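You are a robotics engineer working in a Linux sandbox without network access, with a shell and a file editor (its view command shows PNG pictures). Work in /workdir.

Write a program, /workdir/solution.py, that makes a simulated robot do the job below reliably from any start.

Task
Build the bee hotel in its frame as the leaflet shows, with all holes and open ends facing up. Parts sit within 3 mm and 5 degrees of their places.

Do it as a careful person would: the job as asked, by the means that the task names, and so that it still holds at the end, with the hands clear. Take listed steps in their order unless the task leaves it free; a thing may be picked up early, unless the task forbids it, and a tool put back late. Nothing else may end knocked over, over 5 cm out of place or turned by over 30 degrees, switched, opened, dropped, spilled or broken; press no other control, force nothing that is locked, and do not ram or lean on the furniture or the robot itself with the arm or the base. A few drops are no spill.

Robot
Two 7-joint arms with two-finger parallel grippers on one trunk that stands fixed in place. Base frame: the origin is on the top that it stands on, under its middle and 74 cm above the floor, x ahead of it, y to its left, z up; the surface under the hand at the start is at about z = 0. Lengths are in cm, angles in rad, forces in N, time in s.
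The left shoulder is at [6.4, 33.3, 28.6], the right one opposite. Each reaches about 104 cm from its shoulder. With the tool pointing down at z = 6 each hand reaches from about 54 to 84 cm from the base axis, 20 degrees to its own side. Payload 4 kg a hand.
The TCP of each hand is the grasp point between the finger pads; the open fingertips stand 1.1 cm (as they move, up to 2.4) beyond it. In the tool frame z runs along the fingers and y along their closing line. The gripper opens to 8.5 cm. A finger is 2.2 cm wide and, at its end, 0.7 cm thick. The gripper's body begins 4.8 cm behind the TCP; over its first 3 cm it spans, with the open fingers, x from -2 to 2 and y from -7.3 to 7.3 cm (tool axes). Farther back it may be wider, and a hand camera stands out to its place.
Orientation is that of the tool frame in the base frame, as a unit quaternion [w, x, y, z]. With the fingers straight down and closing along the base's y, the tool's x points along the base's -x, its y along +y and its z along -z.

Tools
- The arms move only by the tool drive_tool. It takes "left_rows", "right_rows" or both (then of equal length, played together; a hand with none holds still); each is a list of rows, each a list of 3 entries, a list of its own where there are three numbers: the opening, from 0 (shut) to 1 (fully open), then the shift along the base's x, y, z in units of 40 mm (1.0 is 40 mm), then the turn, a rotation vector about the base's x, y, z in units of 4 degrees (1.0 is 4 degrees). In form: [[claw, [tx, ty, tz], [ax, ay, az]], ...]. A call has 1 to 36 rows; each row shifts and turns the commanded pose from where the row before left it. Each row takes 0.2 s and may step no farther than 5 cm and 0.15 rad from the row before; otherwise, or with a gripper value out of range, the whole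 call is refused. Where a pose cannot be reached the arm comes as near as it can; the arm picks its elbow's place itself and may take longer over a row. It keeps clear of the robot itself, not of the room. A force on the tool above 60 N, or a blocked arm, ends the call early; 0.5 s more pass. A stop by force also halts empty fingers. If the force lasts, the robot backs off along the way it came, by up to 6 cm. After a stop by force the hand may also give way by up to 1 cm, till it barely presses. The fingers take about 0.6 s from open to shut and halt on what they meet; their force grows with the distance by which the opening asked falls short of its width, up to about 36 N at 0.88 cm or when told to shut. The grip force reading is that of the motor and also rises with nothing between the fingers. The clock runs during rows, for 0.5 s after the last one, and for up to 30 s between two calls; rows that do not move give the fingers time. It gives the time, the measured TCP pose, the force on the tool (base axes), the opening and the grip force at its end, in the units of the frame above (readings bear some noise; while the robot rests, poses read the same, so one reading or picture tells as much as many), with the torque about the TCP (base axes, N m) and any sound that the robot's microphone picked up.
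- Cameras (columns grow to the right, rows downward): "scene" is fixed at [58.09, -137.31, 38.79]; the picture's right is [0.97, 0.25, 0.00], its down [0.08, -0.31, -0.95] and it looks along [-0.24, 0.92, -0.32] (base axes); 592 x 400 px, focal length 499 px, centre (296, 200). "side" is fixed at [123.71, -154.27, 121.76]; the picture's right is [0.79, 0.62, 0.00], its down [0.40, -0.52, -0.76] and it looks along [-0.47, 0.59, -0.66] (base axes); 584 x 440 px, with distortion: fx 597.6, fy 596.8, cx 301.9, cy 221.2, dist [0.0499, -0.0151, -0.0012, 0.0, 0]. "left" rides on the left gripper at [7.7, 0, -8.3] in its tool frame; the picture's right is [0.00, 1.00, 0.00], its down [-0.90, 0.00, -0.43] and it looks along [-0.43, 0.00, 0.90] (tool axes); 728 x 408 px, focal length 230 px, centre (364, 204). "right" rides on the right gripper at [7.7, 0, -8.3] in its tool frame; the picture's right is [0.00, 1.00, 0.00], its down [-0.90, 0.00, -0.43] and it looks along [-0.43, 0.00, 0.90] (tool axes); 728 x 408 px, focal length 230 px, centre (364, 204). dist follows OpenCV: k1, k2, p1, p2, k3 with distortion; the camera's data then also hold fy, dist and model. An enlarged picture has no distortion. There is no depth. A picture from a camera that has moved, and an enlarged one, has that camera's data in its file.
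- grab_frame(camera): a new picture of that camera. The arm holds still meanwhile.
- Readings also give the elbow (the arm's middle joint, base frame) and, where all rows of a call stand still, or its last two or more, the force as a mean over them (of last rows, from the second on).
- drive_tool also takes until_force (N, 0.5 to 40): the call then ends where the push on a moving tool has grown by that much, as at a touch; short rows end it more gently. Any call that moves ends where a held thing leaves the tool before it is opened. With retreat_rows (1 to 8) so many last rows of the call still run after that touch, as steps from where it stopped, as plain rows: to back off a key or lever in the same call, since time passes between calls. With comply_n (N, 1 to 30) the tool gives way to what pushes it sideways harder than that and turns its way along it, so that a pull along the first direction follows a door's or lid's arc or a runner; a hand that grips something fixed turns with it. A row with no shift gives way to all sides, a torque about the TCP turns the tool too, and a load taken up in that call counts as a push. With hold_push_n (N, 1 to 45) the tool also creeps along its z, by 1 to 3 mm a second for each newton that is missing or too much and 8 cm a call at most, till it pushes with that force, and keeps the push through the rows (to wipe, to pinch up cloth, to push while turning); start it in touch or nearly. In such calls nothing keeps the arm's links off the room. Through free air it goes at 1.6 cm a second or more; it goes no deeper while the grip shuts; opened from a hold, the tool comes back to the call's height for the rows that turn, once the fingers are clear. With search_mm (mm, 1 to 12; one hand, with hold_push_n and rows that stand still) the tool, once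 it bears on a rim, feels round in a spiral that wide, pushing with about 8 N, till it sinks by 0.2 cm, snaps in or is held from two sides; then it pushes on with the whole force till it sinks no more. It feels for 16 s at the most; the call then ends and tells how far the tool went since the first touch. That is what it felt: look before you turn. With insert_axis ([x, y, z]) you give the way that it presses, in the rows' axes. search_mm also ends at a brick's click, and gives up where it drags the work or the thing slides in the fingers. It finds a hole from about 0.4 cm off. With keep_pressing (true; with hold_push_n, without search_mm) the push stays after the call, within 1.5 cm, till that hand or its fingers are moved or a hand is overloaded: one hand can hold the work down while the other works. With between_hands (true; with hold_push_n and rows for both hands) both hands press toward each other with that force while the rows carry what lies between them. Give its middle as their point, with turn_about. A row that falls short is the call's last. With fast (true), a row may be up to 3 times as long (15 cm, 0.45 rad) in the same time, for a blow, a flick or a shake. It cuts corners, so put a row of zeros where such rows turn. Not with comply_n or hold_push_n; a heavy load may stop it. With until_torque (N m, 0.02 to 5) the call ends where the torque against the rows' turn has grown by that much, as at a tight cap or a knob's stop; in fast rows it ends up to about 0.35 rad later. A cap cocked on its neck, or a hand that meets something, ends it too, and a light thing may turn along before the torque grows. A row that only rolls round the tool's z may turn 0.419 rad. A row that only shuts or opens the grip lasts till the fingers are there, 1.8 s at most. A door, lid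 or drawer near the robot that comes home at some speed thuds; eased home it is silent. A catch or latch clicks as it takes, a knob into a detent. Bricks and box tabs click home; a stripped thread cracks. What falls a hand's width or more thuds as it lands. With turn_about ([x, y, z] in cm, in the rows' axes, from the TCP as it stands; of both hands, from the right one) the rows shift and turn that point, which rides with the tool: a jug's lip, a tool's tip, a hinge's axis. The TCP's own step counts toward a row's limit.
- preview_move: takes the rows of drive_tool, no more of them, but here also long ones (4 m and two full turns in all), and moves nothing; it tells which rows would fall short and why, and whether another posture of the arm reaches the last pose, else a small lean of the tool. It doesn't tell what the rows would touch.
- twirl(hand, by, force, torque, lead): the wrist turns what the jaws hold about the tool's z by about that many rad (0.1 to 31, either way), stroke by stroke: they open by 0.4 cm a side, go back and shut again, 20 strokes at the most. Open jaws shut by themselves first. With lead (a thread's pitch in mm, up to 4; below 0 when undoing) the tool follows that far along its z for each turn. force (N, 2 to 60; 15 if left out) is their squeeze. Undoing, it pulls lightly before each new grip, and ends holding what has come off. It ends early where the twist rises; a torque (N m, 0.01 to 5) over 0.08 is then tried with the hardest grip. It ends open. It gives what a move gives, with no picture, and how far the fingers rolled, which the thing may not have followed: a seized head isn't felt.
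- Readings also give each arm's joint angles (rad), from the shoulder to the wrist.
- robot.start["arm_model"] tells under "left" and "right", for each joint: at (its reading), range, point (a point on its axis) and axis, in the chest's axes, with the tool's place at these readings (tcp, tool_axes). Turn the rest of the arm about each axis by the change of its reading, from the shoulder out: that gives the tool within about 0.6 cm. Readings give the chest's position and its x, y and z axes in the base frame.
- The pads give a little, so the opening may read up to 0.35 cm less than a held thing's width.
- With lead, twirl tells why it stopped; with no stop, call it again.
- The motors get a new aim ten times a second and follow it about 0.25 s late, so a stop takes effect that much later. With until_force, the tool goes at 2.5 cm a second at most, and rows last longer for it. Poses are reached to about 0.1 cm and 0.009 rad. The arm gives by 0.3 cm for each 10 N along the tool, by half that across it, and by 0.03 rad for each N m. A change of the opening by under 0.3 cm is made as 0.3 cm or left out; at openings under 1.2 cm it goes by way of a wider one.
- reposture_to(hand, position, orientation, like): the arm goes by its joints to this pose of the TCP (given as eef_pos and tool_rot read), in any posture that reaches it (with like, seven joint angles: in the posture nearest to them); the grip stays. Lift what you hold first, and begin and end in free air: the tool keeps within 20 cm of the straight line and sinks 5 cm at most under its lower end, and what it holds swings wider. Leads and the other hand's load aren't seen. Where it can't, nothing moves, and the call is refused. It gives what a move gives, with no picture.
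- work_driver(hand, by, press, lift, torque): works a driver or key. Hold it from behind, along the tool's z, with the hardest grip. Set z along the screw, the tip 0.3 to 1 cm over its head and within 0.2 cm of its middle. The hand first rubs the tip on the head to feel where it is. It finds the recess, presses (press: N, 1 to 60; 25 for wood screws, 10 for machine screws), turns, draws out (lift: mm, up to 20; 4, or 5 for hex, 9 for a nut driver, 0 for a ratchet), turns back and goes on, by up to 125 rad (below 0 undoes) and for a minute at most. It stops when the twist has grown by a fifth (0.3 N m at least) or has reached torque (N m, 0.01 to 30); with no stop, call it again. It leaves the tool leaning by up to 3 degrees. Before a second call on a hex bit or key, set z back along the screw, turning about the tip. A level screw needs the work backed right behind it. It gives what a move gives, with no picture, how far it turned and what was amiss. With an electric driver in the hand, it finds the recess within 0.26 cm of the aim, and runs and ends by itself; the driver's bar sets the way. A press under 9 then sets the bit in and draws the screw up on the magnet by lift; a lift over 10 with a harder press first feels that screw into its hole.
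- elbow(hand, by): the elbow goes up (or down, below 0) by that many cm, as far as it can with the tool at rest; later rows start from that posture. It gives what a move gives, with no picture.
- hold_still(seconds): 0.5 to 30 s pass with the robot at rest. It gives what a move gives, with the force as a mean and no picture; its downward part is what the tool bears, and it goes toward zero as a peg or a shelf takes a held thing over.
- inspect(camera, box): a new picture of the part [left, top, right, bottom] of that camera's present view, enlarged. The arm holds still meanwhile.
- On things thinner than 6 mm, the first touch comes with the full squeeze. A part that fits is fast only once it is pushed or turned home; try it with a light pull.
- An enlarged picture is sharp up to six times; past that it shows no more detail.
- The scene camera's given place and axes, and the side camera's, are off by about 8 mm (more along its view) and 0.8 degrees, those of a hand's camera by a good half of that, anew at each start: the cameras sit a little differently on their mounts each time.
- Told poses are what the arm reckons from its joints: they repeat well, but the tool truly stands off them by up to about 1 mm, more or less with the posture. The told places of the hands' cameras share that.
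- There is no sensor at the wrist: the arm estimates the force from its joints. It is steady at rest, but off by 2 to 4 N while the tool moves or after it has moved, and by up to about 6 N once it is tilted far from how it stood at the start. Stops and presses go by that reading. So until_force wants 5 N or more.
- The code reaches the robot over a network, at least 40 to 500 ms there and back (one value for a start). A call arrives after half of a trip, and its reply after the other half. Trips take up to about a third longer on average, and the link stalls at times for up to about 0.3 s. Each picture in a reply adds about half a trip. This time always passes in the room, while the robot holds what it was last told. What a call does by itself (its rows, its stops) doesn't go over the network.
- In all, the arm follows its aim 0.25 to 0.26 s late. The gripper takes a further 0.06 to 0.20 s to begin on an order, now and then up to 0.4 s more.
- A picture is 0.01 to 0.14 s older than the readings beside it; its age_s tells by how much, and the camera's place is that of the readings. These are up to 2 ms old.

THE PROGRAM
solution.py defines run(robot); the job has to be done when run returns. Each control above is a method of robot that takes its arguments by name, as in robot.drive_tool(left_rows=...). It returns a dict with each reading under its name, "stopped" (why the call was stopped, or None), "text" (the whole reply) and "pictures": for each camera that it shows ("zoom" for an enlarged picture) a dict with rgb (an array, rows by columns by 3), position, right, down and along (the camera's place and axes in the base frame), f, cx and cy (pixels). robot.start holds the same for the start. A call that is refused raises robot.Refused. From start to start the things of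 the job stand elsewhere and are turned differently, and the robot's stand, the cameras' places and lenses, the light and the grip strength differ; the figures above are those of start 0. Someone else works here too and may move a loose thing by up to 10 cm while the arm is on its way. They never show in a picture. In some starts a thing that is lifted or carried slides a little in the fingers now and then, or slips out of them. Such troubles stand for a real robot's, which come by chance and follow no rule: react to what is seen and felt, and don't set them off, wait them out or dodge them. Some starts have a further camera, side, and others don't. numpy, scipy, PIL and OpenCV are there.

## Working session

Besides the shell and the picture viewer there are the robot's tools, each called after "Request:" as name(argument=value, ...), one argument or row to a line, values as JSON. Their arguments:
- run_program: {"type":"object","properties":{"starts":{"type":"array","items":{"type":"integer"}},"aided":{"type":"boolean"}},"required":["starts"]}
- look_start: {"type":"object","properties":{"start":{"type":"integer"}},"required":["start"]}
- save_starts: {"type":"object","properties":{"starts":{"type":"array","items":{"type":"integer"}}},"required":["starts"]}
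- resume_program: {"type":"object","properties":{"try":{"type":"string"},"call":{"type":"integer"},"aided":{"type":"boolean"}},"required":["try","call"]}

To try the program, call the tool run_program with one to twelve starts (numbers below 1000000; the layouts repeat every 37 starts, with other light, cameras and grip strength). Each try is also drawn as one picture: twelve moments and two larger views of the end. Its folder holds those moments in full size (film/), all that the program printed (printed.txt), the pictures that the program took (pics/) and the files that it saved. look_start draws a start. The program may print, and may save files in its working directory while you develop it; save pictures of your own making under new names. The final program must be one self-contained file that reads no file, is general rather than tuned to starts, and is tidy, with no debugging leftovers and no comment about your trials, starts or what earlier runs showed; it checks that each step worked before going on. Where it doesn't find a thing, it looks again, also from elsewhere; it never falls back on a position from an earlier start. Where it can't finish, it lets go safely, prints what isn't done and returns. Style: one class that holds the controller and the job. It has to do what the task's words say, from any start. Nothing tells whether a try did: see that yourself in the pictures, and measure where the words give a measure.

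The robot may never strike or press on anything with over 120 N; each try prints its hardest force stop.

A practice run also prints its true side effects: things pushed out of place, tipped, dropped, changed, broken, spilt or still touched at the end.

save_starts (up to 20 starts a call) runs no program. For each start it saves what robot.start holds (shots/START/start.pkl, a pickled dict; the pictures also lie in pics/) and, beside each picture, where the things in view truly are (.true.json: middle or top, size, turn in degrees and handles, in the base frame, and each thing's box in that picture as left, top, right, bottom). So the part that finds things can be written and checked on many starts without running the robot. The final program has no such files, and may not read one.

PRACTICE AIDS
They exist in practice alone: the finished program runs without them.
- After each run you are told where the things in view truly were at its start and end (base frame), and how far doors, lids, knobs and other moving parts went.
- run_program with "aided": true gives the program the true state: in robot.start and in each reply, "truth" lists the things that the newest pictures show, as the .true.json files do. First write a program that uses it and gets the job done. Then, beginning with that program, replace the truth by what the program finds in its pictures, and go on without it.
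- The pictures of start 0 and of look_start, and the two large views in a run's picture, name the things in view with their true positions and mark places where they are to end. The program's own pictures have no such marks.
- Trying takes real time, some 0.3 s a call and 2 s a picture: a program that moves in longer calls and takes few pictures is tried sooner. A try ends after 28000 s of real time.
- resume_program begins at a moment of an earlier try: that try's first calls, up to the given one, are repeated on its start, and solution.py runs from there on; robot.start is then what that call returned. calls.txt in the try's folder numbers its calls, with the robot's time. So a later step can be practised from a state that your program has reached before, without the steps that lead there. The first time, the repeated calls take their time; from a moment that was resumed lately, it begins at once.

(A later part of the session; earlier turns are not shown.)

```bash
cd /workdir; wc -l src/*.py; cat src/a_geometry.py src/b_models.py
```

```text
  158 src/a_geometry.py
  262 src/b_models.py
  284 src/c_vision.py
  254 src/d_carry.py
  807 src/e_robot.py
   34 src/z_dev.py
 1799 total
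"""Builds the bee hotel in its frame with the right arm and its hand camera.

Lengths are in cm, angles in degrees, and poses are 4 x 4 matrices in the base frame.
Every thing is known by an edge model that is fitted to the hand camera's pictures.
"""
from contextlib import suppress
from itertools import islice, product
from types import SimpleNamespace

import cv2
import numpy as np
from scipy.sparse import coo_matrix
from scipy.sparse.csgraph import dijkstra
from scipy.spatial.transform import Rotation

UP = np.array([0.0, 0.0, 1.0])


# ---------------------------------------------------------------- poses

def unit(vectors):
    return vectors / np.maximum(np.linalg.norm(vectors, axis=-1, keepdims=True), 1e-9)


def dot(a, b):
    return np.sum(a * b, axis=-1)


def pose(shift=(0, 0, 0), turn=(0, 0, 0)):
    """Pose from a shift and a rotation vector."""
    matrix = np.eye(4)
    matrix[:3, :3] = Rotation.from_rotvec(np.radians(turn)).as_matrix()
    matrix[:3, 3] = shift
    return matrix


def level(x=0.0, y=0.0, z=0.0, yaw=0.0):
    return pose((x, y, z), (0, 0, yaw))


def inverse(matrix):
    return np.linalg.inv(matrix)


def apply(matrix, points):
    return np.asarray(points, float) @ matrix[:3, :3].T + matrix[:3, 3]


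def difference(start, end):
    """Shift and rotation vector, in base axes, that lead from one pose to another."""
    turn = Rotation.from_matrix(end[:3, :3] @ start[:3, :3].T).as_rotvec()
    return end[:3, 3] - start[:3, 3], np.degrees(turn)


def nudged(matrix, shift=(0, 0, 0), turn=(0, 0, 0)):
    """The pose shifted, and turned about its own origin, in base axes."""
    result = pose(turn=turn) @ matrix
    result[:3, 3] = matrix[:3, 3] + shift
    return result


def heading(vector):
    return np.degrees(np.arctan2(vector[1], vector[0]))


def direction(angle):
    return np.array([np.cos(np.radians(angle)), np.sin(np.radians(angle)), 0.0])


def tilt(matrix):
    return np.degrees(np.arccos(np.clip(matrix[2, 2], -1, 1)))


# ---------------------------------------------------------------- edge models
# An edge sample is a row of 13 numbers: point, tangent, the normals of the two faces
# that meet there, and the radius by which the edge is rounded about that point.
# A solid is a convex body given by its corners and its faces' planes.

def rectangle(x0, x1, y0, y1):
    return [(x0, y0), (x1, y0), (x1, y1), (x0, y1)]


def solid(outline, bottom, top):
    """Upright prism on a convex outline."""
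    outline = np.array(outline, float)
    sides = np.roll(outline, -1, axis=0) - outline
    if np.sum(outline[:, 0] * sides[:, 1] - outline[:, 1] * sides[:, 0]) < 0:
        return solid(outline[::-1], bottom, top)
    walls = unit(np.c_[sides[:, 1], -sides[:, 0], np.zeros(len(sides))])
    corners = np.vstack([np.c_[outline, np.full(len(outline), z)] for z in (bottom, top)])
    return SimpleNamespace(corners=corners, normals=np.vstack([walls, UP, -UP]),
                           offsets=np.r_[dot(walls[:, :2], outline), top, -bottom])


def disc(radius, bottom, top):
    return solid([radius * direction(a)[:2] for a in range(0, 360, 30)], bottom, top)


def straight_edge(start, end, first, second, rounding=0.0):
    length = np.linalg.norm(end - start)
    margin = min(0.25, 0.3 * length) / length
    steps = np.linspace(margin, 1 - margin, max(4 if length > 0.7 else 2, int(length / 0.35)))
    points = start + steps[:, None] * (end - start) - rounding * (first + second)
    rest = np.r_[unit(np.cross(first, second)), first, second, rounding]
    return np.c_[points, np.tile(rest, (len(points), 1))]


def solid_edges(body, rounding=0.0, foot=True):
    count = len(body.corners) // 2
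    low, high, walls = body.corners[:count], body.corners[count:], body.normals[:count]
    edges = []
    for i in range(count):
        edges.append(straight_edge(high[i - 1], high[i], walls[i - 1], UP, rounding))
        edges.append(straight_edge(low[i], high[i], walls[i - 1], walls[i], rounding))
        if foot:
            edges.append(straight_edge(low[i - 1], low[i], walls[i - 1], -UP, rounding))
    return np.vstack(edges)


def rim(x, y, z, radius, hole=False, face=UP):
    """Circular edge of a level face."""
    angles = np.linspace(0, 360, max(10, int(radius * 18)), endpoint=False)
    outward = np.array([direction(a) for a in angles])
    walls = -outward if hole else outward
    return np.c_[(x, y, z) + radius * outward, np.cross(walls, face), walls,
                 np.tile(np.r_[face, 0.0], (len(angles), 1))]


def flanks(radius, height):
    """The two outlines of an upright cylinder: edges without faces, rounded about its axis."""
    return np.array([[0, 0, z, 0, 0, sign, 0, 0, 0, 0, 0, 0, radius]
                     for z in np.arange(0.3, height - 0.2, 0.35) for sign in (1, -1)], float)


def inside(solids, points):
    return np.any([np.all(points @ s.normals.T < s.offsets, axis=1) for s in solids], axis=0)


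def outer_edges(solids, **options):
    """Edges of joined solids, without those along which two of them meet."""
    edges = np.vstack([solid_edges(s, **options) for s in solids])
    first, second = edges[:, 6:9], edges[:, 9:12]
    corner = edges[:, :3] + edges[:, 12:] * (first + second)
    across = 0.04 * (first - second)
    return edges[~(inside(solids, corner + across) | inside(solids, corner - across))]


def hidden(solids, points, eye):
    """Which points the solids hide from the eye."""
    result = np.zeros(len(points), bool)
    for body in solids:
        room = body.offsets - 0.05 - points @ body.normals.T
        rate = (eye - points) @ body.normals.T
        steps = room / np.where(rate == 0, 1e-12, rate)
        enter = np.where(rate < 0, steps, 0).max(axis=1)
        leave = np.where(rate >= 0, steps, 1).min(axis=1)
        result |= enter < leave
    return result


# ---------------------------------------------------------------- the kit
# A part's origin is the middle of its foot; z is up and the fingers close along y.
# The frame's origin is under the middle of its bottom wall's outer face; x points away
# from the gable.

FLOOR, WALL_TOP, LEDGE_TOP, RAIL_TOP, RING_TOP = 1.21, 7.2, 5.54, 4.16, 2.77
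PLATE_X, RING_X, APEX_X, ROOF_PITCH = -11.037, -19.168, -26.065, 35.0
PLATE_THICKNESS, CANE_HEIGHT = 1.0, 8.92
IN_RACK = {"seat": 0.6, "holder": 2.6}
THICK_HOLES = [(-1.856, -2.81), (1.856, 2.81), (-1.856, 6.323), (1.856, -6.323)]
THIN_HOLES = [(x, -y) for x, y in THICK_HOLES]
BORES = list(product((-1.404, 0, 1.404), repeat=2))
SLOTS = (-1.005, 1.005)


def roof_axes(side):
    """Axes at the gable's tip with x along one roof; y points inward for side -1."""
    return level(APEX_X, yaw=side * (90 - ROOF_PITCH))


def frame_shape():
    solids = [solid(rectangle(-0.88, 0, -9.624, 9.624), 0, WALL_TOP),
              solid(rectangle(-1.184, -0.88, -2.485, 2.485), FLOOR, WALL_TOP),
              solid([(-26.059, 0), (-24.732, 1.9), (-23.331, 0.954), (-23.331, -0.954),
                     (-24.732, -1.9)], FLOOR, 10.01)]
    for side in (-1, 1):
        walls = [(-16.856, -0.88, 8.89, 9.624, 0, WALL_TOP),
                 (-6.163, -0.88, 8.437, 8.89, FLOOR, WALL_TOP),
                 (-14.803, -7.275, 8.437, 8.89, FLOOR, WALL_TOP),
                 (-16.856, -15.906, 8.437, 8.89, FLOOR, WALL_TOP),
                 (-1.184, -0.88, 3.401, 8.437, FLOOR, WALL_TOP),
                 (-14.338, -7.725, 7.945, 8.437, FLOOR, LEDGE_TOP)]
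        solids += [solid(rectangle(x0, x1, side * y0, side * y1), z0, z1)
                   for x0, x1, y0, y1, z0, z1 in walls]
        rails = [(2.434, 15.003, 0, 0.591, 0), (15.003, 15.54, 0, 1.693, 0),
                 (6.723, 11.221, 1.702, 2.293, FLOOR)]
        for u0, u1, v0, v1, bottom in rails:
            outline = np.c_[rectangle(u0, u1, -side * v0, -side * v1), np.zeros(4)]
            solids.append(solid(apply(roof_axes(side), outline)[:, :2], bottom, RAIL_TOP))
    edges = np.vstack([outer_edges(solids, foot=False), rim(RING_X, 0, RING_TOP, 3.139),
                       rim(RING_X, 0, RING_TOP, 2.773, hole=True)])
    skin = [(x, y, WALL_TOP) for x in range(-16, 0) for y in (-9.25, 9.25)]
    return SimpleNamespace(name="frame", solids=solids, edges=edges, skin=skin, symmetry=360)


def part_shape(name, solids, edges, length, width, height, **traits):
    """Of the traits, tint is the colour, depth how far down the fingers grip, symmetry the least turn
    that leaves the part as it was, seat the height at which it stands ready, holder the height of the
    rack or stand round it, slack its play along x and y in its place, and holes the spots where its top is open."""
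    low, high = solids[0].corners.min(axis=0), solids[0].corners.max(axis=0)
    core = product(*(np.linspace(a + 0.6, b - 0.6, 1 + int((b - a) / 1.6)) if b - a > 2.5 else [(a + b) / 2]
                     for a, b in zip(low, high)))
    skin = [(x * length, 0, z * height) for x in (-0.3, -0.1, 0.1, 0.3) for z in (0.45, 0.6, 0.75)]
    traits = {"skin": skin, "top": height, "depth": 3.0, "symmetry": 180, "seat": 0.0, "holder": 0.0,
              "slack": (0.1, 0.1), "grip_step": 180, "holes": [], **traits}
    return SimpleNamespace(name=name, solids=solids, edges=np.vstack(edges), core=np.array(list(core)),
                           middle=UP * traits["top"] / 2, length=length, width=width, height=height, **traits)


def box_part(name, length, width, height, marks=(), **traits):
    body = solid(rectangle(-length / 2, length / 2, -width / 2, width / 2), 0, height)
    return part_shape(name, [body], [solid_edges(body, 0.1), *marks], length, width, height, **traits)


def round_part(name, radius, height, marks, **traits):
    edges = [flanks(radius, height), rim(0, 0, 0, radius, face=-UP), *marks]
    return part_shape(name, [disc(radius, 0, height)], edges, 2 * radius, 2 * radius, height,
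                      symmetry=0, grip_step=15, holes=[(0, 0)], **traits)


def slot(x0, x1, y0, y1, z):
    """Rim of a rectangular opening in a top face."""
    corners = np.c_[rectangle(x0, x1, y0, y1), np.full(4, z)]
    return np.vstack([straight_edge(a, b, unit(np.cross(UP, b - a)), UP)
                      for a, b in zip(corners, np.roll(corners, -1, axis=0))])


def grooved_shelf(**traits):
    """Its grooves lie on its -y side."""
    solids = [solid(rectangle(x0, x1, y0, y1), 0, 6.0) for x0, x1, y0, y1 in (
        (-8.7, 8.7, -0.15, 0.5), (-8.7, -3.387, -0.5, -0.15), (-2.475, 2.475, -0.5, -0.15), (3.387, 8.7, -0.5, -0.15))]
    return part_shape("grooved shelf", solids, [outer_edges(solids, rounding=0.05)], 17.4, 1.0, 6.0,
                      symmetry=360, **traits)


def cane_plate(**traits):
    """Its length and width are those of its handle."""
    holes = [rim(x, y, PLATE_THICKNESS, radius, hole=True)
             for places, radius in ((THICK_HOLES, 1.262), (THIN_HOLES, 0.911)) for x, y in places]
    solids = [solid(rectangle(-3.695, 3.695, -8.32, 8.32), 0, PLATE_THICKNESS),
              solid(rectangle(-2.945, 2.945, -0.57, 0.57), PLATE_THICKNESS, 3.37)]
    edges = [solid_edges(solids[0]), solid_edges(solids[1], 0.1, foot=False), *holes]
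    skin = [(x, y, PLATE_THICKNESS) for x in (-3.4, 0, 3.4) for y in range(-7, 8, 2)]
    return part_shape("cane plate", solids, edges, 5.89, 1.14, 3.37, skin=skin, top=PLATE_THICKNESS, **traits)


def cane(name, radius, **traits):
    marks = [rim(0, 0, CANE_HEIGHT, radius - 0.09), rim(0, 0, CANE_HEIGHT, radius - 0.32, hole=True)]
    return round_part(name, radius, CANE_HEIGHT, marks, depth=2.6, **traits)


FRAME = frame_shape()
CLEATS = [solid(rectangle(*box), 0, 1.2) for box in (
    (0, 1.7, -5.6, 5.6), (-27.8, -26, -3, 3), (-14, -3, -11.4, -9.6), (-14, -3, 9.6, 11.4))]
GROOVED_SHELF = grooved_shelf(slack=(0.12, 0.06), tint=(-0.34, 0.1), **IN_RACK)
PLAIN_SHELF = box_part("plain shelf", 17.4, 1.0, 6.0, tint=(0.18, -0.37), depth=1.8, slack=(0.16, 0.06), **IN_RACK)
DIVIDER = box_part("divider", 5.4, 0.8, 6.0, tint=(0.26, -1.08), slack=(0.12, 0.06), **IN_RACK)
DRILLED_BLOCK = box_part("drilled block", 4.81, 4.86, 7.4, [rim(x, y, 7.4, 0.38, hole=True) for x, y in BORES],
                         tint=(0.28, -0.47), depth=1.3, grip_step=90, holes=BORES)
LACEWING_BLOCK = box_part("lacewing block", 4.85, 4.8, 7.4, [slot(x - 0.343, x + 0.343, -1.7, 1.7, 7.4) for x in SLOTS],
                          tint=(0.88, -0.22), depth=1.3, grip_step=90, holes=list(product(SLOTS, (-1, 0, 1))))
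CANE_PLATE = cane_plate(tint=(0.22, -0.17), depth=2.0)
THICK_CANE = cane("thick cane", 1.19, tint=(0.25, -0.8), slack=(0.06, 0.06))
THIN_CANE = cane("thin cane", 0.84, tint=(-0.04, -0.78), slack=(0.06, 0.06), holder=2.55)
LOG = round_part("log", 2.687, 7.855, tint=(0.13, -0.28), depth=1.8, marks=[
    rim(0, 0, 7.855, 2.6), rim(0, 0, 7.855, 0.332, hole=True)])
ROOF = box_part("roof board", 12.5, 1.0, 8.8, tint=(-0.29, -0.25), slack=(0.1, 0.06), **IN_RACK)
KIT = (GROOVED_SHELF, PLAIN_SHELF, DIVIDER, DRILLED_BLOCK, LACEWING_BLOCK, CANE_PLATE, THICK_CANE, THIN_CANE, LOG, ROOF)


def leaflet():
    """The steps in order: part, place in the frame, height at which it enters, and offset from which it comes in."""
    steps = [(GROOVED_SHELF, level(-6.719, 0, FLOOR, 90), WALL_TOP),
             (PLAIN_SHELF, level(-15.355, 0, FLOOR, 90), WALL_TOP)]
    steps += [(DIVIDER, level(-3.70, y, FLOOR), WALL_TOP) for y in (-2.943, 2.943)]
    steps += [(DRILLED_BLOCK, level(-3.70, y, FLOOR), WALL_TOP) for y in (-5.89, 5.89)]
    steps += [(LACEWING_BLOCK, level(-3.70, 0, FLOOR, 90), WALL_TOP),
              (CANE_PLATE, level(PLATE_X, 0, LEDGE_TOP), WALL_TOP)]
    steps += [(shape, level(PLATE_X + x, y, FLOOR, 90), LEDGE_TOP + PLATE_THICKNESS)
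              for shape, holes in ((THICK_CANE, THICK_HOLES), (THIN_CANE, THIN_HOLES)) for x, y in holes]
    steps += [(LOG, level(RING_X, 0, FLOOR), RING_TOP)]
    steps = [(*step, np.eye(4)) for step in steps]
    steps += [(ROOF, roof_axes(side) @ level(8.662, -side * 1.147, FLOOR), RAIL_TOP, level(1.8, side * 1.6))
              for side in (-1, 1)]
    return [SimpleNamespace(shape=shape, place=place, entry=entry, approach=approach)
            for shape, place, entry, approach in steps]


# ---------------------------------------------------------------- the robot

SHOULDER = np.array([6.0, -33.0, 28.57])
MAST = np.array([-4.0, 0.0, 0.0])
WRIST_BEHIND_TCP = 30.95
WRIST_REACH = (25.5, 71.8)
FULL_GAP = 8.5
TOOL_DOWN = pose(turn=(0, 180, 0))


def fingertip(gap):
    """How far the fingertips stand beyond the TCP."""
    return np.sqrt(5.715 ** 2 - (3.68 - (FULL_GAP - gap) / 2) ** 2) - 3.272


def gripper_solids(gap):
    """The fingers, their links and the palm, in tool axes."""
    tip, pad = fingertip(gap), gap / 2
    solids = [solid(rectangle(-2.0, 2.0, -7.3, 7.3), -12, -4.8)]
    for side in (-1, 1):
        solids.append(solid(rectangle(-1.25, 1.25, side * (pad - 0.08), side * (pad + 1.4)), tip - 4, tip + 0.1))
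        solids.append(solid(rectangle(-2.2, 2.2, side * (pad - 0.08), side * (pad + 4.5)), tip - 6.5, tip - 3.0))
    return solids


def gripper_points(gap):
    """Points on the outside of the gripper and its camera, in tool axes."""
    tip, pad = fingertip(gap), gap / 2
    rings = [(1.1, pad, tip), (1.1, pad + 0.65, tip), (1.1, pad + 1.3, tip - 0.5), (1.1, pad + 1.3, tip - 2.0),
             (2.0, pad + 1.3, tip - 3.8), (2.0, pad + 3.2, tip - 4.4), (2.0, max(6.2, pad + 3.1), tip - 7.0),
             (3.8, 3.8, -8.0), (4.5, 4.5, -14.0), (4.5, 4.5, -20.0)]
    points = [(i * x, j * y, z) for x, y, z in rings for i in (-1, -0.5, 0, 0.5, 1) for j in (-1, 1)]
    return np.array(points + [(x, y, z) for x in (6.2, 7.8, 9.5) for y in (-1.3, 0, 1.3) for z in (-7.3, -11.0)])


def clearance(tool, gap, things):
    """Least distance of the gripper from the bench and the things."""
    points = apply(tool, gripper_points(gap))
    least = points[:, 2].min()
    for other in things:
        if np.linalg.norm(other.pose[:2, 3] - tool[:2, 3]) < 32:
            local = apply(inverse(other.pose), points)
            least = min(least, *((local @ s.normals.T - s.offsets).max(axis=1).min() for s in other.shape.solids))
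    return least


def grip_pose(shape, lean):
    """Tool pose in a part's axes; the tool leans about the closing line, toward its camera's side if above 0."""
    corner = 1.1 * abs(np.sin(np.radians(lean)))
    tips = pose((0, 0, shape.height - shape.depth + corner), (0, -lean, 0)) @ TOOL_DOWN
    return pose((0.5 * shape.depth * np.tan(np.radians(lean)), 0, 0)) @ tips @ pose((0, 0, -fingertip(shape.width)))


def gap_for(shape, grip):
    """A part's size along the closing line of a tool pose given in its axes."""
    return np.linalg.norm(unit(grip[:2, 1]) * (shape.length, shape.width))


def way_out(tool, height):
    """The steepest shift that keeps between the fingers whatever is there, and rises by that height."""
    steepest = UP - tool[2, 1] * tool[:3, 1]
    return steepest * height / steepest[2]


def downward(x, y, z, yaw):
    """Tool pose with the fingers straight down and the camera looking along the yaw."""
    return level(x, y, z, yaw) @ TOOL_DOWN


def to_polar(tool):
    """Tool pose as radius, bearing and height about the arm's column, own yaw and lean."""
    offset = tool[:3, 3] - SHOULDER
    bearing = heading(offset)
    turned = level(yaw=-bearing) @ tool @ TOOL_DOWN
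    lean = unit(np.cross(UP, turned[:3, 2])) * tilt(turned)
    yaw = heading((pose(turn=-lean) @ turned)[:3, 0]) % 360
    return np.array([np.hypot(*offset[:2]), bearing, tool[2, 3], yaw, *lean[:2]])


def from_polar(polar):
    radius, bearing, height, yaw, *lean = polar
    return level(*SHOULDER[:2], 0, bearing) @ pose((radius, 0, height), (*lean, 0)) @ downward(0, 0, 0, yaw)


def wrist_of(tool):
    return tool[:3, 3] - WRIST_BEHIND_TCP * tool[:3, 2]


def strain(tool, shifts=0.0):
    """By how much the shifted tool pose is beyond the arm's ease: in reach, in roll, in a backward lean,
    near the robot's mast, and with a low wrist out at the side, where things beside the work area may stand."""
    tcp, wrist = (point + shifts - SHOULDER for point in (tool[:3, 3], wrist_of(tool)))
    bearing, wrist_bearing = (np.degrees(np.arctan2(point[..., 1], point[..., 0])) for point in (tcp, wrist))
    tcp_off, wrist_off = (np.linalg.norm((point + SHOULDER - MAST)[..., :2], axis=-1) for point in (tcp, wrist))
    own_yaw = (to_polar(tool)[[1, 3]].sum() - bearing) % 360
    reach, backward = np.linalg.norm(wrist, axis=-1), -dot(unit(wrist * (1, 1, 0)), tool[:3, 2])
    excesses = [WRIST_REACH[0] - reach, reach - WRIST_REACH[1], np.abs(own_yaw - 180) - 155, 50 * (backward - 0.74),
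                15 - tcp_off, 10 - wrist_off, np.minimum(np.abs(wrist_bearing) - 60, 2 - wrist[..., 2])]
    return np.maximum(excesses, 0).sum(axis=0)


def wrist_in_reach(tool):
    return WRIST_REACH[0] <= np.linalg.norm(wrist_of(tool) - SHOULDER) <= WRIST_REACH[1]


def leaned_into_reach(tool):
    """The pose, leaning inward or outward just enough for the arm to reach it."""
    bearing, far = heading(tool[:3, 3] - SHOULDER), to_polar(tool)[0] > 45
    axis = direction(bearing + (-90 if far else 90))
    for angle in np.arange(0, 45, 0.5):
        leaned = nudged(tool, turn=angle * axis)
        if wrist_in_reach(leaned):
            return leaned
    return tool


def away_from_column(tool):
    """Poses that lead from one close to the arm's column round to its front, and out to where the hand can turn."""
    radius, bearing, height, yaw, *lean = to_polar(tool)
    front = np.clip(bearing, -55, 65)
    way = [[radius, front, height, yaw, *lean], [22.0, front, height, yaw, 0, 0]]
    return [leaned_into_reach(from_polar(polar)) for polar in way if radius < 22]
```

```bash
cd /workdir; cat src/c_vision.py
```

```text
# ---------------------------------------------------------------- vision
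# A view is a picture with its camera's pose; a thing is a shape with its pose.

def thing(shape, where, cover=-1.0, pivot=np.eye(4)):
    """cover is the height up to which a rack or stand may hide it; a fit moves it in its pivot's axes."""
    return SimpleNamespace(shape=shape, pose=where, cover=cover, pivot=pivot)


def obstacle(solids, where):
    return thing(SimpleNamespace(solids=solids), where)


COLUMN = obstacle([disc(5.0, 0, 35), disc(7.5, 11, 35)], level(*SHOULDER[:2]))


def without(things, item):
    return [other for other in things if other is not item]


def corners_of(item):
    return apply(item.pose, np.vstack([body.corners for body in item.shape.solids]))


def middle_of(part):
    return apply(part.pose, part.shape.middle)


def project(view, points):
    """Pixel indices and depths of points."""
    local = (points - view.pose[:3, 3]) @ view.pose[:3, :3]
    depth = np.maximum(local[..., 2], 1e-3)
    return view.focal * local[..., :2] / depth[..., None] + view.centre, depth


def sample(image, pixels):
    pixels = pixels.astype(np.float32)
    return cv2.remap(image, pixels[..., 0], pixels[..., 1], cv2.INTER_LINEAR, borderMode=cv2.BORDER_REPLICATE)


def in_sight(view, points, things):
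    """Which points lie in the picture and are hidden neither by the things nor by the robot."""
    pixels, depth = project(view, points)
    size = np.array(view.image.shape[1::-1])
    seen = (depth > 3) & np.all((pixels > 4) & (pixels < size - 5), axis=1)
    eye = view.pose[:3, 3]
    for other in [view.gripper, COLUMN, *things]:
        if not seen.any():
            break
        outline = project(view, corners_of(other))[0]
        near = seen & np.all((pixels > outline.min(axis=0)) & (pixels < outline.max(axis=0)), axis=1)
        if near.any():
            back = inverse(other.pose)
            seen[near] = ~hidden(other.shape.solids, apply(back, points[near]), apply(back, eye))
    return seen


def usable_part(view):
    """For each pixel, how well it serves to look down on things: steeply, and past the gripper."""
    rows, columns = np.indices(view.image.shape[:2])[:, 2::4, 2::4]
    rays = unit(np.dstack([columns - view.centre[0], rows - view.centre[1], np.full(rows.shape, view.focal)]))
    points = apply(view.pose, 25 * rays.reshape(-1, 3))
    free = cv2.erode(in_sight(view, points, []).reshape(rows.shape).astype(np.float32), np.ones((5, 5)))
    steepness = np.clip((-rays @ view.pose[2, :3] - 0.5) / 0.35, 0, 1).astype(np.float32)
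    return cv2.resize(free * steepness, view.image.shape[1::-1])


def visible_edges(view, item, things):
    """Points and tangents of the item's edges that the view should show."""
    edges, turn = item.shape.edges, item.pose[:3, :3].T
    points = apply(item.pose, edges[:, :3])
    tangent, first, second = edges[:, 3:6] @ turn, edges[:, 6:9] @ turn, edges[:, 9:12] @ turn
    rounding = edges[:, 12:]
    to_eye = view.pose[:3, 3] - points
    to_eye -= dot(to_eye, tangent)[:, None] * tangent
    sees_first, sees_second = dot(to_eye, first) > 0, dot(to_eye, second) > 0
    faceless = ~edges[:, 6:9].any(axis=1)
    sine = np.minimum(rounding / np.linalg.norm(to_eye, axis=1, keepdims=True), 1)
    aside = np.cross(tangent, unit(to_eye)) * np.where(sees_second & ~sees_first, -1, 1)[:, None]
    outline = sine * unit(to_eye) + np.sqrt(1 - sine ** 2) * aside
    points = points + rounding * np.where((sees_first & sees_second)[:, None], unit(first + second), outline)
    keep = (sees_first | sees_second | faceless) & (points[:, 2] > item.cover)
    keep[keep] = in_sight(view, points[keep], [item, *without(things, item)])
    return points[keep], tangent[keep]


def match_edges(view, points, tangents, reach):
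    """Looks across each edge, as far as the reach, for a step in colour.

    Gives for each point the plane through the eye in which the step lies, the point's
    distance from that plane, and the step's strength (zero where there is none).
    """
    pixels, depth = project(view, points)
    along = unit(project(view, points + 0.01 * tangents)[0] - pixels)
    across = along[:, ::-1] * (1, -1)
    span = np.maximum(reach * view.focal / depth, 1.5)[:, None]
    limit = np.ceil(min(span.max(), 25)) + 1
    steps = np.arange(-limit, limit + 0.1, 0.5)
    line = pixels[:, None] + steps[None, :, None] * across[:, None]
    profile = sum(sample(view.image, line + k * along[:, None]) for k in (-1.2, 0, 1.2)) / 3
    slope = np.linalg.norm(profile[:, 2:] - profile[:, :-2], axis=2)
    left, middle, right, steps = slope[:, :-2], slope[:, 1:-1], slope[:, 2:], steps[2:-2]
    peaks = (middle >= left) & (middle > right) & (np.abs(steps) <= span)
    merit = np.sqrt(middle) * peaks * np.exp(-(steps / span) ** 2)
    best = np.arange(len(points)), merit.argmax(axis=1)
    curve = np.minimum(left[best] - 2 * middle[best] + right[best], -1e-6)
    offset = steps[best[1]] + np.clip(0.25 * (left[best] - right[best]) / curve, -0.25, 0.25)
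    ray = np.c_[(pixels + offset[:, None] * across - view.centre) / view.focal, np.ones(len(points))]
    planes = unit(np.cross(ray, np.c_[along, np.zeros(len(points))])) @ view.pose[:3, :3].T
    return planes, dot(planes, points - view.pose[:3, 3]), middle[best] * (merit[best] > 0)


def motion_rows(planes, points, about):
    """Change of the points' distances from the planes per shift and turn in a pose's own axes."""
    axes = about[:3, :3]
    return np.c_[planes @ axes, np.radians(np.cross(points - about[:3, 3], planes)) @ axes]


def fit(views, loose, things, reaches, mount_spread=None):
    """Moves things till their edges lie on those in the views.

    loose lists (thing, spread): the spread is the uncertainty of its present pose, three
    shifts and three turns in its pivot's axes. With mount_spread the cameras' poses are fitted
    too, by a part that all of them share and a small one of each view's own; the shared part
    is returned.
    """
    spreads = [spread for _, spread in loose]
    if mount_spread is not None:
        spreads += [mount_spread] + [[0.03] * 3 + [0.04] * 3] * len(views)
    prior = 1 / np.maximum(np.concatenate(spreads), 1e-5) ** 2
    total, shared = np.zeros(len(prior)), 6 * len(loose)
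    for reach in reaches:
        rows, misses, trust = [], [], []
        for v, view in enumerate(views):
            for i, (item, _) in enumerate(loose):
                points, tangents = visible_edges(view, item, things)
                if len(points) < 3:
                    continue
                planes, miss, strength = match_edges(view, points, tangents, reach)
                row = np.zeros((len(points), len(prior)))
                row[:, 6 * i:6 * i + 6] = motion_rows(planes, points, item.pose @ item.pivot)
                if mount_spread is not None:
                    own = shared + 6 * (v + 1)
                    row[:, shared:shared + 6] = row[:, own:own + 6] = -motion_rows(planes, points, view.pose)
                noise = np.hypot(0.06, 0.8 * project(view, points)[1] / view.focal)
                rows.append(row)
                misses.append(miss)
                trust.append(np.clip((strength - 4) / 16, 0, 1) / noise ** 2)
        if not rows:
            break
        rows, misses, trust = np.vstack(rows), np.concatenate(misses), np.concatenate(trust)
        step = np.zeros(len(prior))
        for _ in range(6):
            weighted = rows.T * (trust / (1 + ((misses + rows @ step) / (0.35 * reach)) ** 2))
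            step = -np.linalg.solve(weighted @ rows + np.diag(prior), weighted @ misses + prior * total)
        total += step
        steps = step.reshape(-1, 6)
        for (item, _), move in zip(loose, steps):
            item.pose = item.pose @ item.pivot @ pose(move[:3], move[3:]) @ inverse(item.pivot)
        for view, move in zip(views, steps[len(loose) + 1:]):
            move = move + steps[len(loose)]
            view.pose = view.pose @ pose(move[:3], move[3:])
    return None if mount_spread is None else pose(total[shared:shared + 3], total[shared + 3:shared + 6])


def support(views, item, things):
    """Share of the item's visible edges that the views confirm, and how many are visible."""
    hits = [np.zeros(0)]
    for view in views:
        points, tangents = visible_edges(view, item, things)
        if len(points):
            _, miss, strength = match_edges(view, points, tangents, 0.15)
            allowed = 0.04 + 0.6 * project(view, points)[1] / view.focal
            hits.append(np.clip((strength - 3) / 6, 0, 1) * (np.abs(miss) < allowed))
    hits = np.concatenate(hits)
    return hits.sum() / max(len(hits), 1), len(hits)


def edge_field(image):
    """Each pixel's edge direction as a doubled-angle vector whose length saturates with contrast."""
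    dx, dy = (cv2.Sobel(image, cv2.CV_32F, *order, scale=0.125) for order in ((1, 0), (0, 1)))
    xx, yy, xy = (cv2.transform(a * b, np.ones((1, 3))) for a, b in ((dx, dx), (dy, dy), (dx, dy)))
    return np.dstack([xx - yy, 2 * xy]) / (xx + yy + 50.0)[..., None]


def doubled(along):
    """What the edge field holds on an edge that runs in that direction."""
    x, y = along[..., 0], along[..., 1]
    return np.stack([y * y - x * x, -2 * x * y], axis=-1)


def scan(views, item, things, about, ranges):
    """Moves the item to the best of a grid of poses; ranges are shifts and turns in the axes of about."""
    moves = np.stack(np.meshgrid(*ranges), axis=-1).reshape(-1, 6)
    turns = Rotation.from_rotvec(np.radians(moves[:, 3:])).as_matrix()
    scores = -1e-6 * np.linalg.norm(moves, axis=1)
    for view in views:
        points, tangents = visible_edges(view, item, things)
        if len(points) < 10:
            continue
        sparse = slice(None, None, len(points) // 300 + 1)
        points, tangents = points[sparse], tangents[sparse]
        along = unit(project(view, points + 0.01 * tangents)[0] - project(view, points)[0])
        moved = apply(about, apply(inverse(about), points) @ turns.transpose(0, 2, 1) + moves[:, None, :3])
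        field = cv2.GaussianBlur(edge_field(view.image), (0, 0), 1.2)
        scores += dot(sample(field, project(view, moved)[0]), doubled(along)).mean(axis=1)
    best = moves[scores.argmax()]
    item.pose = about @ pose(best[:3], best[3:]) @ inverse(about) @ item.pose


def span(limit, step):
    count = round(limit / step)
    return np.arange(-count, count + 1) * step


def tint(views, item, things):
    """The item's colour as the logarithms of red and of blue over green."""
    points = apply(item.pose, item.shape.skin)
    others = without(things, item)
    colours = [sample(view.image, project(view, points)[0][None])[0][in_sight(view, points, others)] for view in views]
    if not sum(map(len, colours)):
        return np.full(2, 9.0)
    red, green, blue = np.median(np.vstack(colours), axis=0) + 1
    return np.log([red / green, blue / green])


def showing(views, item, things):
    """The views that show the item's colour where it should be; in the others something unknown may hide it."""
    return [view for view in views if np.linalg.norm(tint([view], item, things) - item.shape.tint) < 0.35]


def best_views(views, point, count):
    """The views that show a point nearest and most steeply."""
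    merits = [sample(view.usable, project(view, point)[0][None, None])[0, 0] * in_sight(view, point[None], [])[0]
              / np.linalg.norm(view.pose[:3, 3] - point) for view in views]
    return [views[i] for i in np.argsort(merits)[::-1][:count] if merits[i] > 0.002]


def plan_of_edges(views, height, corner, size, cell):
    """Mean edge field of the views, laid on the level plane at that height."""
    total, weights = np.zeros((size[1], size[0], 2), np.float32), np.full(size[::-1], 0.3, np.float32)
    grid = np.array([[cell, 0, corner[0]], [0, cell, corner[1]], [0, 0, height], [0, 0, 1]])
    for view in views:
        lens = np.array([[view.focal, 0, view.centre[0]], [0, view.focal, view.centre[1]], [0, 0, 1]])
        warp = lens @ inverse(view.pose)[:3] @ grid
        flags = cv2.INTER_LINEAR | cv2.WARP_INVERSE_MAP
        weight = cv2.warpPerspective(view.usable, warp, size, flags=flags)
        if weight.any():
            flat = cv2.warpPerspective(view.image, warp, size, flags=flags, borderMode=cv2.BORDER_REPLICATE)
            total += edge_field(flat) * weight[..., None]
            weights += weight
    return total / weights[..., None]


def best_matches(plan, corner, cell, points, tangents, yaws):
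    """Yields the places (x, y, yaw) at which level edges fit a plan of edges, best first."""
    half = int(np.linalg.norm(points[:, :2], axis=1).max() / cell) + 2
    size = [cv2.getOptimalDFTSize(n + half) for n in plan.shape[:2]]
    padded = np.zeros((*size, 2), np.float32)
    padded[:plan.shape[0], :plan.shape[1]] = plan
    spectrum = cv2.dft(padded)
    best, best_yaw = np.zeros(size, np.float32), np.zeros(size, np.float32)
    for yaw in yaws:
        cells = np.round(apply(level(yaw=yaw), points)[:, :2] / cell).astype(int)
        template = np.zeros_like(padded)
        np.add.at(template, (cells[:, 1], cells[:, 0]), doubled(apply(level(yaw=yaw), tangents)) / len(points))
        score = cv2.idft(cv2.mulSpectrums(spectrum, cv2.dft(template), 0, conjB=True), flags=cv2.DFT_SCALE)[..., 0]
        best_yaw[score > best] = yaw
        best = np.maximum(best, score)
    while True:
        _, score, _, (column, row) = cv2.minMaxLoc(best)
        if score < 0.2:
            return
        yield corner[0] + column * cell, corner[1] + row * cell, float(best_yaw[row, column])
        cv2.circle(best, (column, row), int(0.7 / cell), 0, -1)


def level_edges(shape, height):
    """Points and tangents of the shape's level edges at that height."""
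    edges = shape.edges
    corners = edges[:, :3] + edges[:, 12:] * unit(edges[:, 6:9] + edges[:, 9:12])
    keep = (np.abs(corners[:, 2] - height) < 0.1) & (np.abs(edges[:, 5]) < 0.1)
    return corners[keep], edges[keep, 3:6]
```

```bash
cd /workdir; cat src/d_carry.py src/z_dev.py dev/drop.py
```

```text
# ---------------------------------------------------------------- maps of the bench
# Maps cover the work area: heights in cells of half a cm, all others in cells of one cm.

WORK_AREA = np.array([(-4.0, -96.0), (70.0, 14.0)])
MAP_X, MAP_Y = np.meshgrid(*(np.arange(low, high) for low, high in WORK_AREA.T))


def around(spot, reach):
    return spot[:2] - reach, spot[:2] + reach


def holder_of(parts):
    """A box round parts that stands for the rack or stand that holds them."""
    points = np.vstack([corners_of(part)[:, :2] for part in parts]).astype(np.float32)
    middle, size, yaw = cv2.minAreaRect(points)
    outline = cv2.boxPoints((middle, (size[0] + 4.4, size[1] + 4.4), yaw))
    return obstacle([solid(outline, 0, parts[0].shape.holder)], np.eye(4))


def height_map(things, margin):
    """The height of the things, each widened by the margin."""
    heights = np.zeros(2 * np.array(MAP_X.shape), np.float32)
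    bodies = [apply(other.pose, body.corners) for other in things for body in other.shape.solids]
    for corners in sorted(bodies, key=lambda c: c[:, 2].max()):
        cells = np.round(2 * (corners[:, :2] - WORK_AREA[0])).astype(np.int32)
        cv2.fillConvexPoly(heights, cv2.convexHull(cells), corners[:, 2].max())
    return cv2.dilate(heights, cv2.getStructuringElement(cv2.MORPH_ELLIPSE, (1 + 2 * round(2 * margin),) * 2))


def height_at(heights, points):
    return sample(heights, 2 * (points[..., :2] - WORK_AREA[0]))


def off_bench_map(things):
    """How far each cell lies outside the area that the things span, which is surely on the bench."""
    points = np.vstack([corners_of(item)[:, :2] for item in things]) - WORK_AREA[0]
    outside = cv2.fillConvexPoly(np.ones(MAP_X.shape, np.uint8), cv2.convexHull(np.round(points).astype(np.int32)), 0)
    return cv2.distanceTransform(outside, cv2.DIST_L2, 3)


def lift_map(heights, load):
    """How far a load of points must be lifted, when shifted to each cell, to clear the heights."""
    load = load[np.argsort(load[:, 2])]
    cells, lowest = np.unique(np.round(2 * load[:, :2]).astype(int), axis=0, return_index=True)
    border, (rows, columns) = np.abs(cells).max(), heights.shape
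    padded, lift = np.pad(heights, border), np.full(MAP_X.shape, -np.inf)
    for (x, y), z in zip(cells + border, load[lowest, 2]):
        np.maximum(lift, padded[y:y + rows:2, x:x + columns:2] - z, out=lift)
    return lift


def strain_map(tool, lift):
    """The arm's strain when the tool is shifted to each cell and lifted; the column's near side counts too."""
    shifts = np.dstack([MAP_X, MAP_Y, lift])
    radius = np.linalg.norm((shifts + tool[:3, 3] - SHOULDER)[..., :2], axis=2)
    return strain(tool, shifts) + 0.3 * np.maximum(22 - radius, 0)


def load_points(shape, grip):
    """Points on a held part and on the gripper, in the part's axes."""
    body = [shape.edges[:, :3] * (scale, scale, 1) for scale in (0.4, 0.7, 1.0)]
    return np.vstack([*body, apply(grip, gripper_points(gap_for(shape, grip)))])


def cheapest_cells(lifts, tolls, start, end):
    """The cells (layer, row, column) of the cheapest way through a stack of maps; climbing costs too."""
    numbers = np.arange(lifts.size).reshape(lifts.shape)
    strides, lifts, tolls = np.array(numbers.strides) // numbers.itemsize, lifts.ravel(), tolls.ravel()
    links = []
    for step in ((1, 0, 0), (0, 1, 0), (0, 0, 1), (0, 1, 1), (0, 1, -1)):
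        here = numbers[:len(numbers) - step[0], 1:-1, 1:-1].ravel()
        there = here + strides @ step
        links.append((np.linalg.norm(step) * (tolls[here] + tolls[there]) / 2
                      + 1.5 * np.abs(lifts[here] - lifts[there]), here, there))
    costs, here, there = np.hstack(links)
    graph = coo_matrix((costs, (here.astype(int), there.astype(int))), shape=(lifts.size,) * 2)
    onward = dijkstra(graph, directed=False, indices=numbers[end], return_predecessors=True)[1]
    way = [numbers[start]]
    while onward[way[-1]] >= 0:
        way.append(onward[way[-1]])
    return np.unravel_index(way, numbers.shape)


def low_way(shape, grip, start, goal, heights, off_bench):
    """Upright poses of a held part, resting on the heights, that lead from above the start to above the goal.

    The way keeps low, over the bench and within the arm's reach.
    """
    load, yaw = load_points(shape, grip), heading(start[:, 0])
    turn = (to_polar(goal @ grip) - to_polar(start @ grip))[[1, 3]].sum()
    turn += (heading(goal[:, 0]) - yaw - turn + 180) % 360 - 180
    yaws = np.linspace(yaw, yaw + turn, int(abs(turn) / 7) + 2)
    lifts = np.array([lift_map(heights, apply(level(yaw=angle), load)) for angle in yaws])
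    strains = np.array([strain_map(level(yaw=angle) @ grip, lift) for angle, lift in zip(yaws, lifts)])
    cells = [np.round(where[:2, 3] - WORK_AREA[0]).astype(int)[::-1] for where in (start, goal)]
    cells = np.clip(cells, 1, np.array(MAP_X.shape) - 2)
    way = cheapest_cells(lifts, 1 + 0.5 * lifts + 0.4 * off_bench + 8 * strains, (0, *cells[0]), (-1, *cells[1]))
    way = [level(MAP_X[r, c], MAP_Y[r, c], lifts[n, r, c], yaws[n]) for n, r, c in zip(*way)]
    way[0][:2, 3], way[-1][:2, 3] = start[:2, 3], goal[:2, 3]
    return way


def along_slot(shape, grip, start, goal, rack, heights):
    """Upright poses of a held board, resting on the heights, that lead along its slot till it is out of the rack."""
    box, load = rack.shape.solids[0], load_points(shape, grip)
    end = np.argmax(box.normals @ start[:3, 0] * dot(start[:3, 0], (goal - start)[:3, 3]))
    length = box.offsets[end] - dot(box.normals[end], start[:3, 3]) + shape.length / 2
    way = [level(*(start[:3, 3] + d * box.normals[end])[:2], 0, heading(start[:, 0])) for d in np.arange(length + 2.5)]
    lifts = [np.max(height_at(heights, apply(where, load)[None]) - load[:, 2]) for where in way]
    return [nudged(where, UP * max(lift, shape.seat)) for where, lift in zip(way, lifts)]


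# ---------------------------------------------------------------- fallen parts

def likeness(view, shape, known):
    """How near each pixel's colour is to the shape's; zero on the known parts of that shape."""
    red, green, blue = np.log(view.image + 1).transpose(2, 0, 1)
    near = np.exp(-((red - green - shape.tint[0]) ** 2 + (blue - green - shape.tint[1]) ** 2) / 0.25 ** 2)
    for part in known:
        pixels, depth = project(view, corners_of(part))
        if part.shape is shape and depth.min() > 3:
            cv2.fillConvexPoly(near, cv2.convexHull(np.round(pixels).astype(np.int32)), 0.0)
    return near


def agreement(shape, turns, middles, view, colours, field):
    """For many poses of a shape about its middle, how well a view's colours and edge field agree with it."""
    def pixels_of(points):
        return project(view, (points - shape.middle) @ turns.transpose(0, 2, 1) + middles[:, None])[0]

    colour = sample(colours, pixels_of(shape.core)).mean(axis=1)
    if field is None:
        return colour
    edges = shape.edges[::len(shape.edges) // 140 * 2 + 1]
    tangents, first, second, rounding = edges[:, 3:6], edges[:, 6:9], edges[:, 9:12], edges[:, 12:]
    to_eye = (view.pose[:3, 3] - middles)[:, None] @ turns + shape.middle - edges[:, :3]
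    faceless = ~first.any(axis=1)
    seen = faceless | (dot(to_eye, first) > 0) | (dot(to_eye, second) > 0)
    points = edges[:, :3] + rounding * unit(first + second + faceless[:, None] * np.cross(tangents, to_eye))
    pixels = pixels_of(points)
    along = unit(pixels_of(points + 0.01 * tangents) - pixels)
    return colour + np.sum(seen * dot(sample(field, pixels), doubled(along)), axis=1) / (seen.sum(axis=1) + 1)


def scattered(shape, area, heights, random, count=24000):
    """Turns and middles of parts strewn over the area, half of them askew, on the bench or on the heights."""
    quarters = Rotation.from_euler("xyz", 90 * random.integers(0, 4, (count, 3)), degrees=True)
    askew = Rotation.from_rotvec(random.normal(0, 0.5, (count, 3)) * random.integers(0, 2, (count, 1)))
    turns = Rotation.from_rotvec(UP * random.uniform(0, 2 * np.pi, (count, 1))) * askew * quarters
    places = random.uniform(*area, (count, 2))
    rests = height_at(heights, places[None])[0] * np.clip(random.uniform(-0.5, 1.5, count), 0, 1)
    return turns, np.c_[places, rests + half_height(shape, turns.as_matrix())]


def half_height(shape, turns):
    """How far the turned shape reaches down from its middle."""
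    return -(turns[..., 2, :] @ (shape.solids[0].corners - shape.middle).T).min(axis=-1)


def likely_poses(views, shape, area, heights, known, random):
    """Poses at which the views may show a part that lies in any way in the area; a swarm closes in on them."""
    images = [(likeness(view, shape, known), edge_field(view.image)) for view in views]

    def scores(turns, middles):
        matrices = turns.as_matrix()
        middles[:, 2] = np.maximum(middles[:, 2], half_height(shape, matrices))
        core = (shape.core - shape.middle) @ matrices.transpose(0, 2, 1) + middles[:, None]
        buried = np.mean(core[..., 2] < height_at(heights, core) - 0.3, axis=1)
        return np.mean([agreement(shape, matrices, middles, *layer) for layer in layers], axis=0) - 0.7 * buried

    turns, middles = scattered(shape, area, heights, random)
    for stride, blur, kept in ((1.5, 4, 600), (1.0, 2.8, 300), (0.7, 2.3, 120), (0.4, 1.7, 40), (0.2, 1.2, 12)):
        layers = [(view, cv2.GaussianBlur(colours, (0, 0), blur),
                   cv2.GaussianBlur(field, (0, 0), blur) if blur < 3 else None)
                  for view, (colours, field) in zip(views, images)]
        best = np.argsort(-scores(turns, middles))[:kept]
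        for _ in range(8):
            parents = np.tile(best, 1200 // kept)
            steps = random.normal(0, stride, (len(parents), 6)) * random.uniform(0, 1, (len(parents), 1))
            steps[:kept] = 0
            turns = Rotation.from_rotvec(0.25 * steps[:, 3:]) * turns[parents]
            middles = middles[parents] + steps[:, :3]
            best = scores(turns, middles).reshape(-1, kept).argmax(axis=0) * kept + np.arange(kept)
        turns, middles = turns[best], middles[best]
    return [pose(middle, np.degrees(turn)) @ pose(-shape.middle) for turn, middle in zip(turns.as_rotvec(), middles)]


def twins(shape, where):
    """The poses in which a part fills about the same room as at this one."""
    turns = [(0, 0, 0), (180, 0, 0), (0, 180, 0), (0, 0, 180)]
    turns += [(0, 90, 0), (0, -90, 0)] * (shape is DIVIDER) + [(0, 0, 90)] * (shape.grip_step == 90)
    return [where @ pose(shape.middle, turn) @ pose(-shape.middle) for turn in turns]


def openness(views, part, things):
    """Near 1 where the views show a part's holes at its top or none at its foot, near -1 where it is the other way round."""
    votes, core = [0.0], apply(part.pose, part.shape.core)
    for view, (height, sign) in product(views, ((part.shape.top, 1), (0, -1)) * bool(part.shape.holes)):
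        holes = apply(part.pose, [(x, y, height) for x, y in part.shape.holes])
        facing = sign * dot(unit(view.pose[:3, 3] - holes[0]), part.pose[:3, 2])
        if facing > 0.2 and in_sight(view, holes, things).all():
            hole, body = (np.median(sample(view.image, project(view, spots)[0][None]).sum(axis=2)) for spots in (holes, core))
            votes.append(sign * facing * np.clip(3 - 6 * hole / (body + 1), -1, 1))
    return np.clip(3 * sum(votes), -1, 1)


def bite(shape, grip):
    """The area, in square cm, over which a pad bears on the part; on a round one, along a narrow band."""
    x, z = np.meshgrid(span(1.0, 0.1), fingertip(gap_for(shape, grip)) - np.arange(0.1, 3.0, 0.1))
    pad = apply(grip, np.c_[x.ravel(), np.zeros(x.size), z.ravel()])
    half = np.array([shape.length, shape.width]) / 2 if shape.symmetry else 0.15
    return 0.01 * np.sum(np.all(np.abs(pad[:, :2]) < half, axis=1) & (np.abs(2 * pad[:, 2] - shape.height) < shape.height))


def grips_from_all_sides(part):
    """Yields (cost, grip) for tool poses, in a part's axes, that come at it from above however it lies.

    Those cost least in which the part can then be stood upright.
    """
    shape = part.shape
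    for turn, lean in product(range(0, 360, min(shape.grip_step, 90)), range(-140, 141, 10)):
        axes = level(yaw=turn) @ pose(turn=(0, -lean, 0)) @ TOOL_DOWN
        slant, gap = tilt(part.pose @ axes @ TOOL_DOWN), gap_for(shape, axes)
        if slant > 52 or gap > 7.0:
            continue
        for share, depth in product((0.25, 0.5, 0.75), np.arange(-2.1, 1.6, 0.15)):
            grip = level(z=share * shape.height) @ axes @ level(z=depth - fingertip(gap))
            area, stands = bite(shape, grip), abs(lean) < 58 and apply(grip, gripper_points(gap))[:, 2].min() > 0.3
            if area > 0.2 and apply(inverse(grip), shape.solids[0].corners)[:, 2].min() > -4.3:
                askew = abs((part.pose @ axes)[2, 1])
                yield 1 / min(area, 1.5) + 0.03 * (slant + abs(lean)) + 5 * askew + 6 * (not stands), grip


def free_spot(shape, grip, heights, tolls):
    """The best pose in which to set a held part down on the bench: upright, or else lying handy for standing it up."""
    across = level(yaw=90 - heading(grip[:, 1]))
    best = (np.inf, None)
    for tip, yaw in product((0, 90, -90), range(0, 360, 15)):
        rest = level(yaw=yaw) @ pose(turn=(0, tip, 0)) @ across @ pose(-shape.middle)
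        rest = nudged(rest, UP * half_height(shape, rest[:3, :3]))
        tools = [rest @ grip]
        if tip:
            tools.append(level(z=3.0, yaw=heading(rest[:, 2])) @ pose(turn=(0, 45, 0)) @ TOOL_DOWN)
        slant = tilt(tools[0] @ TOOL_DOWN)
        if slant < 62:
            load = np.vstack([apply(rest, load_points(shape, inverse(rest) @ tool)) for tool in tools])
            lift = np.maximum(lift_map(heights, load), 0)
            costs = tolls + 15 * (lift + bool(tip)) + 8 * sum(strain_map(tool, lift) for tool in tools)
            cell = np.unravel_index(costs.argmin(), costs.shape)
            if costs[cell] < best[0]:
                best = costs[cell], nudged(rest, (MAP_X[cell], MAP_Y[cell], lift[cell]))
    return best[1]


import pickle, time
np.set_printoptions(precision=3, suppress=True, linewidth=200)
class Dev(BeeHotel):
    def __init__(self, robot):
        self.log = []; self.trace = []; self.notes = open('notes.txt', 'w'); self.tag = 'survey'
        super().__init__(robot)
    def view_of(self, picture, camera):
        v = super().view_of(picture, camera)
        if not hasattr(self, 'steps'): return v
        ok, jpg = cv2.imencode('.png', picture['rgb'])
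        self.log.append(dict(tag=self.tag, pic={k: w for k, w in picture.items() if k != 'rgb'}, png=jpg, gap=self.reply['right_finger_gap'], mount=self.mounts[camera].copy(), camera=camera, tool=self.measured(), cit=self.camera_in_tool,
                             frame=None if self.frame is None else self.frame.pose.copy(), loose=[(t.shape.name, t.pose.copy()) for t in self.loose], built=[(t.shape.name, t.pose.copy()) for t in self.built], held=self.held and (self.held.shape.name, self.in_hand.copy())))
        return v
    def drive(self, path, **options):
        try: ok = super().drive(path, **options)
        except InterruptedError:
            self.note('  lost in path of', len(path), 'foot', self.missed[-1].pose[:3, 3]); raise
        r = self.reply
        s, t = difference(path[-1], self.measured())
        self.trace.append((self.tag, len(path), options, r['t'], r['right_eef_pos'], s, t, r['right_force'], r['right_finger_gap'], r['right_joint angles'], r['stopped']))
        if r['stopped'] and not options: self.note('STOP', r['stopped'])
        return ok
    def save(self):
        pickle.dump(self.log, open('log.pkl', 'wb')); pickle.dump(self.trace, open('trace.pkl', 'wb')); self.notes.close()
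    def note(self, *a):
        if a[0] == '== step': a = (a[0], getattr(self, 'count', a[1] - 1) + 1, *a[2:]); self.tag = 'step%d' % a[1]
        if a[0] == '  gripped': self.gripped = self.in_hand; return
        print(*[('(%.2f,%d)' % x if isinstance(x, tuple) and len(x) == 2 else '%.2f' % x if isinstance(x, float) else x.round(2) if isinstance(x, np.ndarray) else x) for x in a], '#%d' % (len(self.log) - 1), file=self.notes)
def run(robot):
    h = Dev(robot)
    try: h.build()
    finally: h.save()

class Drop(Dev):
    dropped = set()
    def carry(self, goal):
        k = int(self.tag[4:])
        if k in DROPS and k not in self.dropped:
            self.dropped.add(k); rng = np.random.default_rng(int(abs(self.frame.pose[0, 3]) * 1e6) + k)
            path = self.route([p for leg in self.legs_to(goal, CARRY_GAP) for p in leg], 1.5)
            high = [i for i, p in enumerate(path[:-3]) if (p @ self.in_hand)[2, 3] > 4.5]
            i = high[rng.integers(len(high))]
            self.drive(path[:max(i - 2, 1)], until_force=15)
            rows = []; g = (gap_for(self.held.shape, inverse(self.in_hand)) + 0.5) / FULL_GAP
            for p in path[max(i - 2, 1):i + 3]:
                s, t = difference(self.aim, p); rows.append([g, (s / 4).tolist(), (t / 4).tolist()]); self.aim = p
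            self.reply = self.robot.drive_tool(right_rows=rows); self.aim = self.measured()
            self.note('! FORCED DROP', (path[i] @ self.in_hand)[:3, 3])
            self.set_gap(0.0); self.check_grip(self.look())
        return super().carry(goal)
    def carry_out(self, step):
        self.count = getattr(self, 'count', -1) + 1; self.tag = 'step%d' % self.count
        try: super().carry_out(step)
        except RuntimeError as e:
            self.note('FAILED', repr(e)); print('skip', self.count, e)
            if self.held: self.set_down()
            self.steps = without(self.steps, step)
            for p in [p for p in self.loose if p.shape is step.shape and tilt(p.pose) > FALLEN_TILT][:1]:
                self.loose = without(self.loose, p); self.fixtures.insert(1, obstacle(p.shape.solids, p.pose))
def run(robot):
    h = Drop(robot)
    try: h.build()
    finally: h.save()
```

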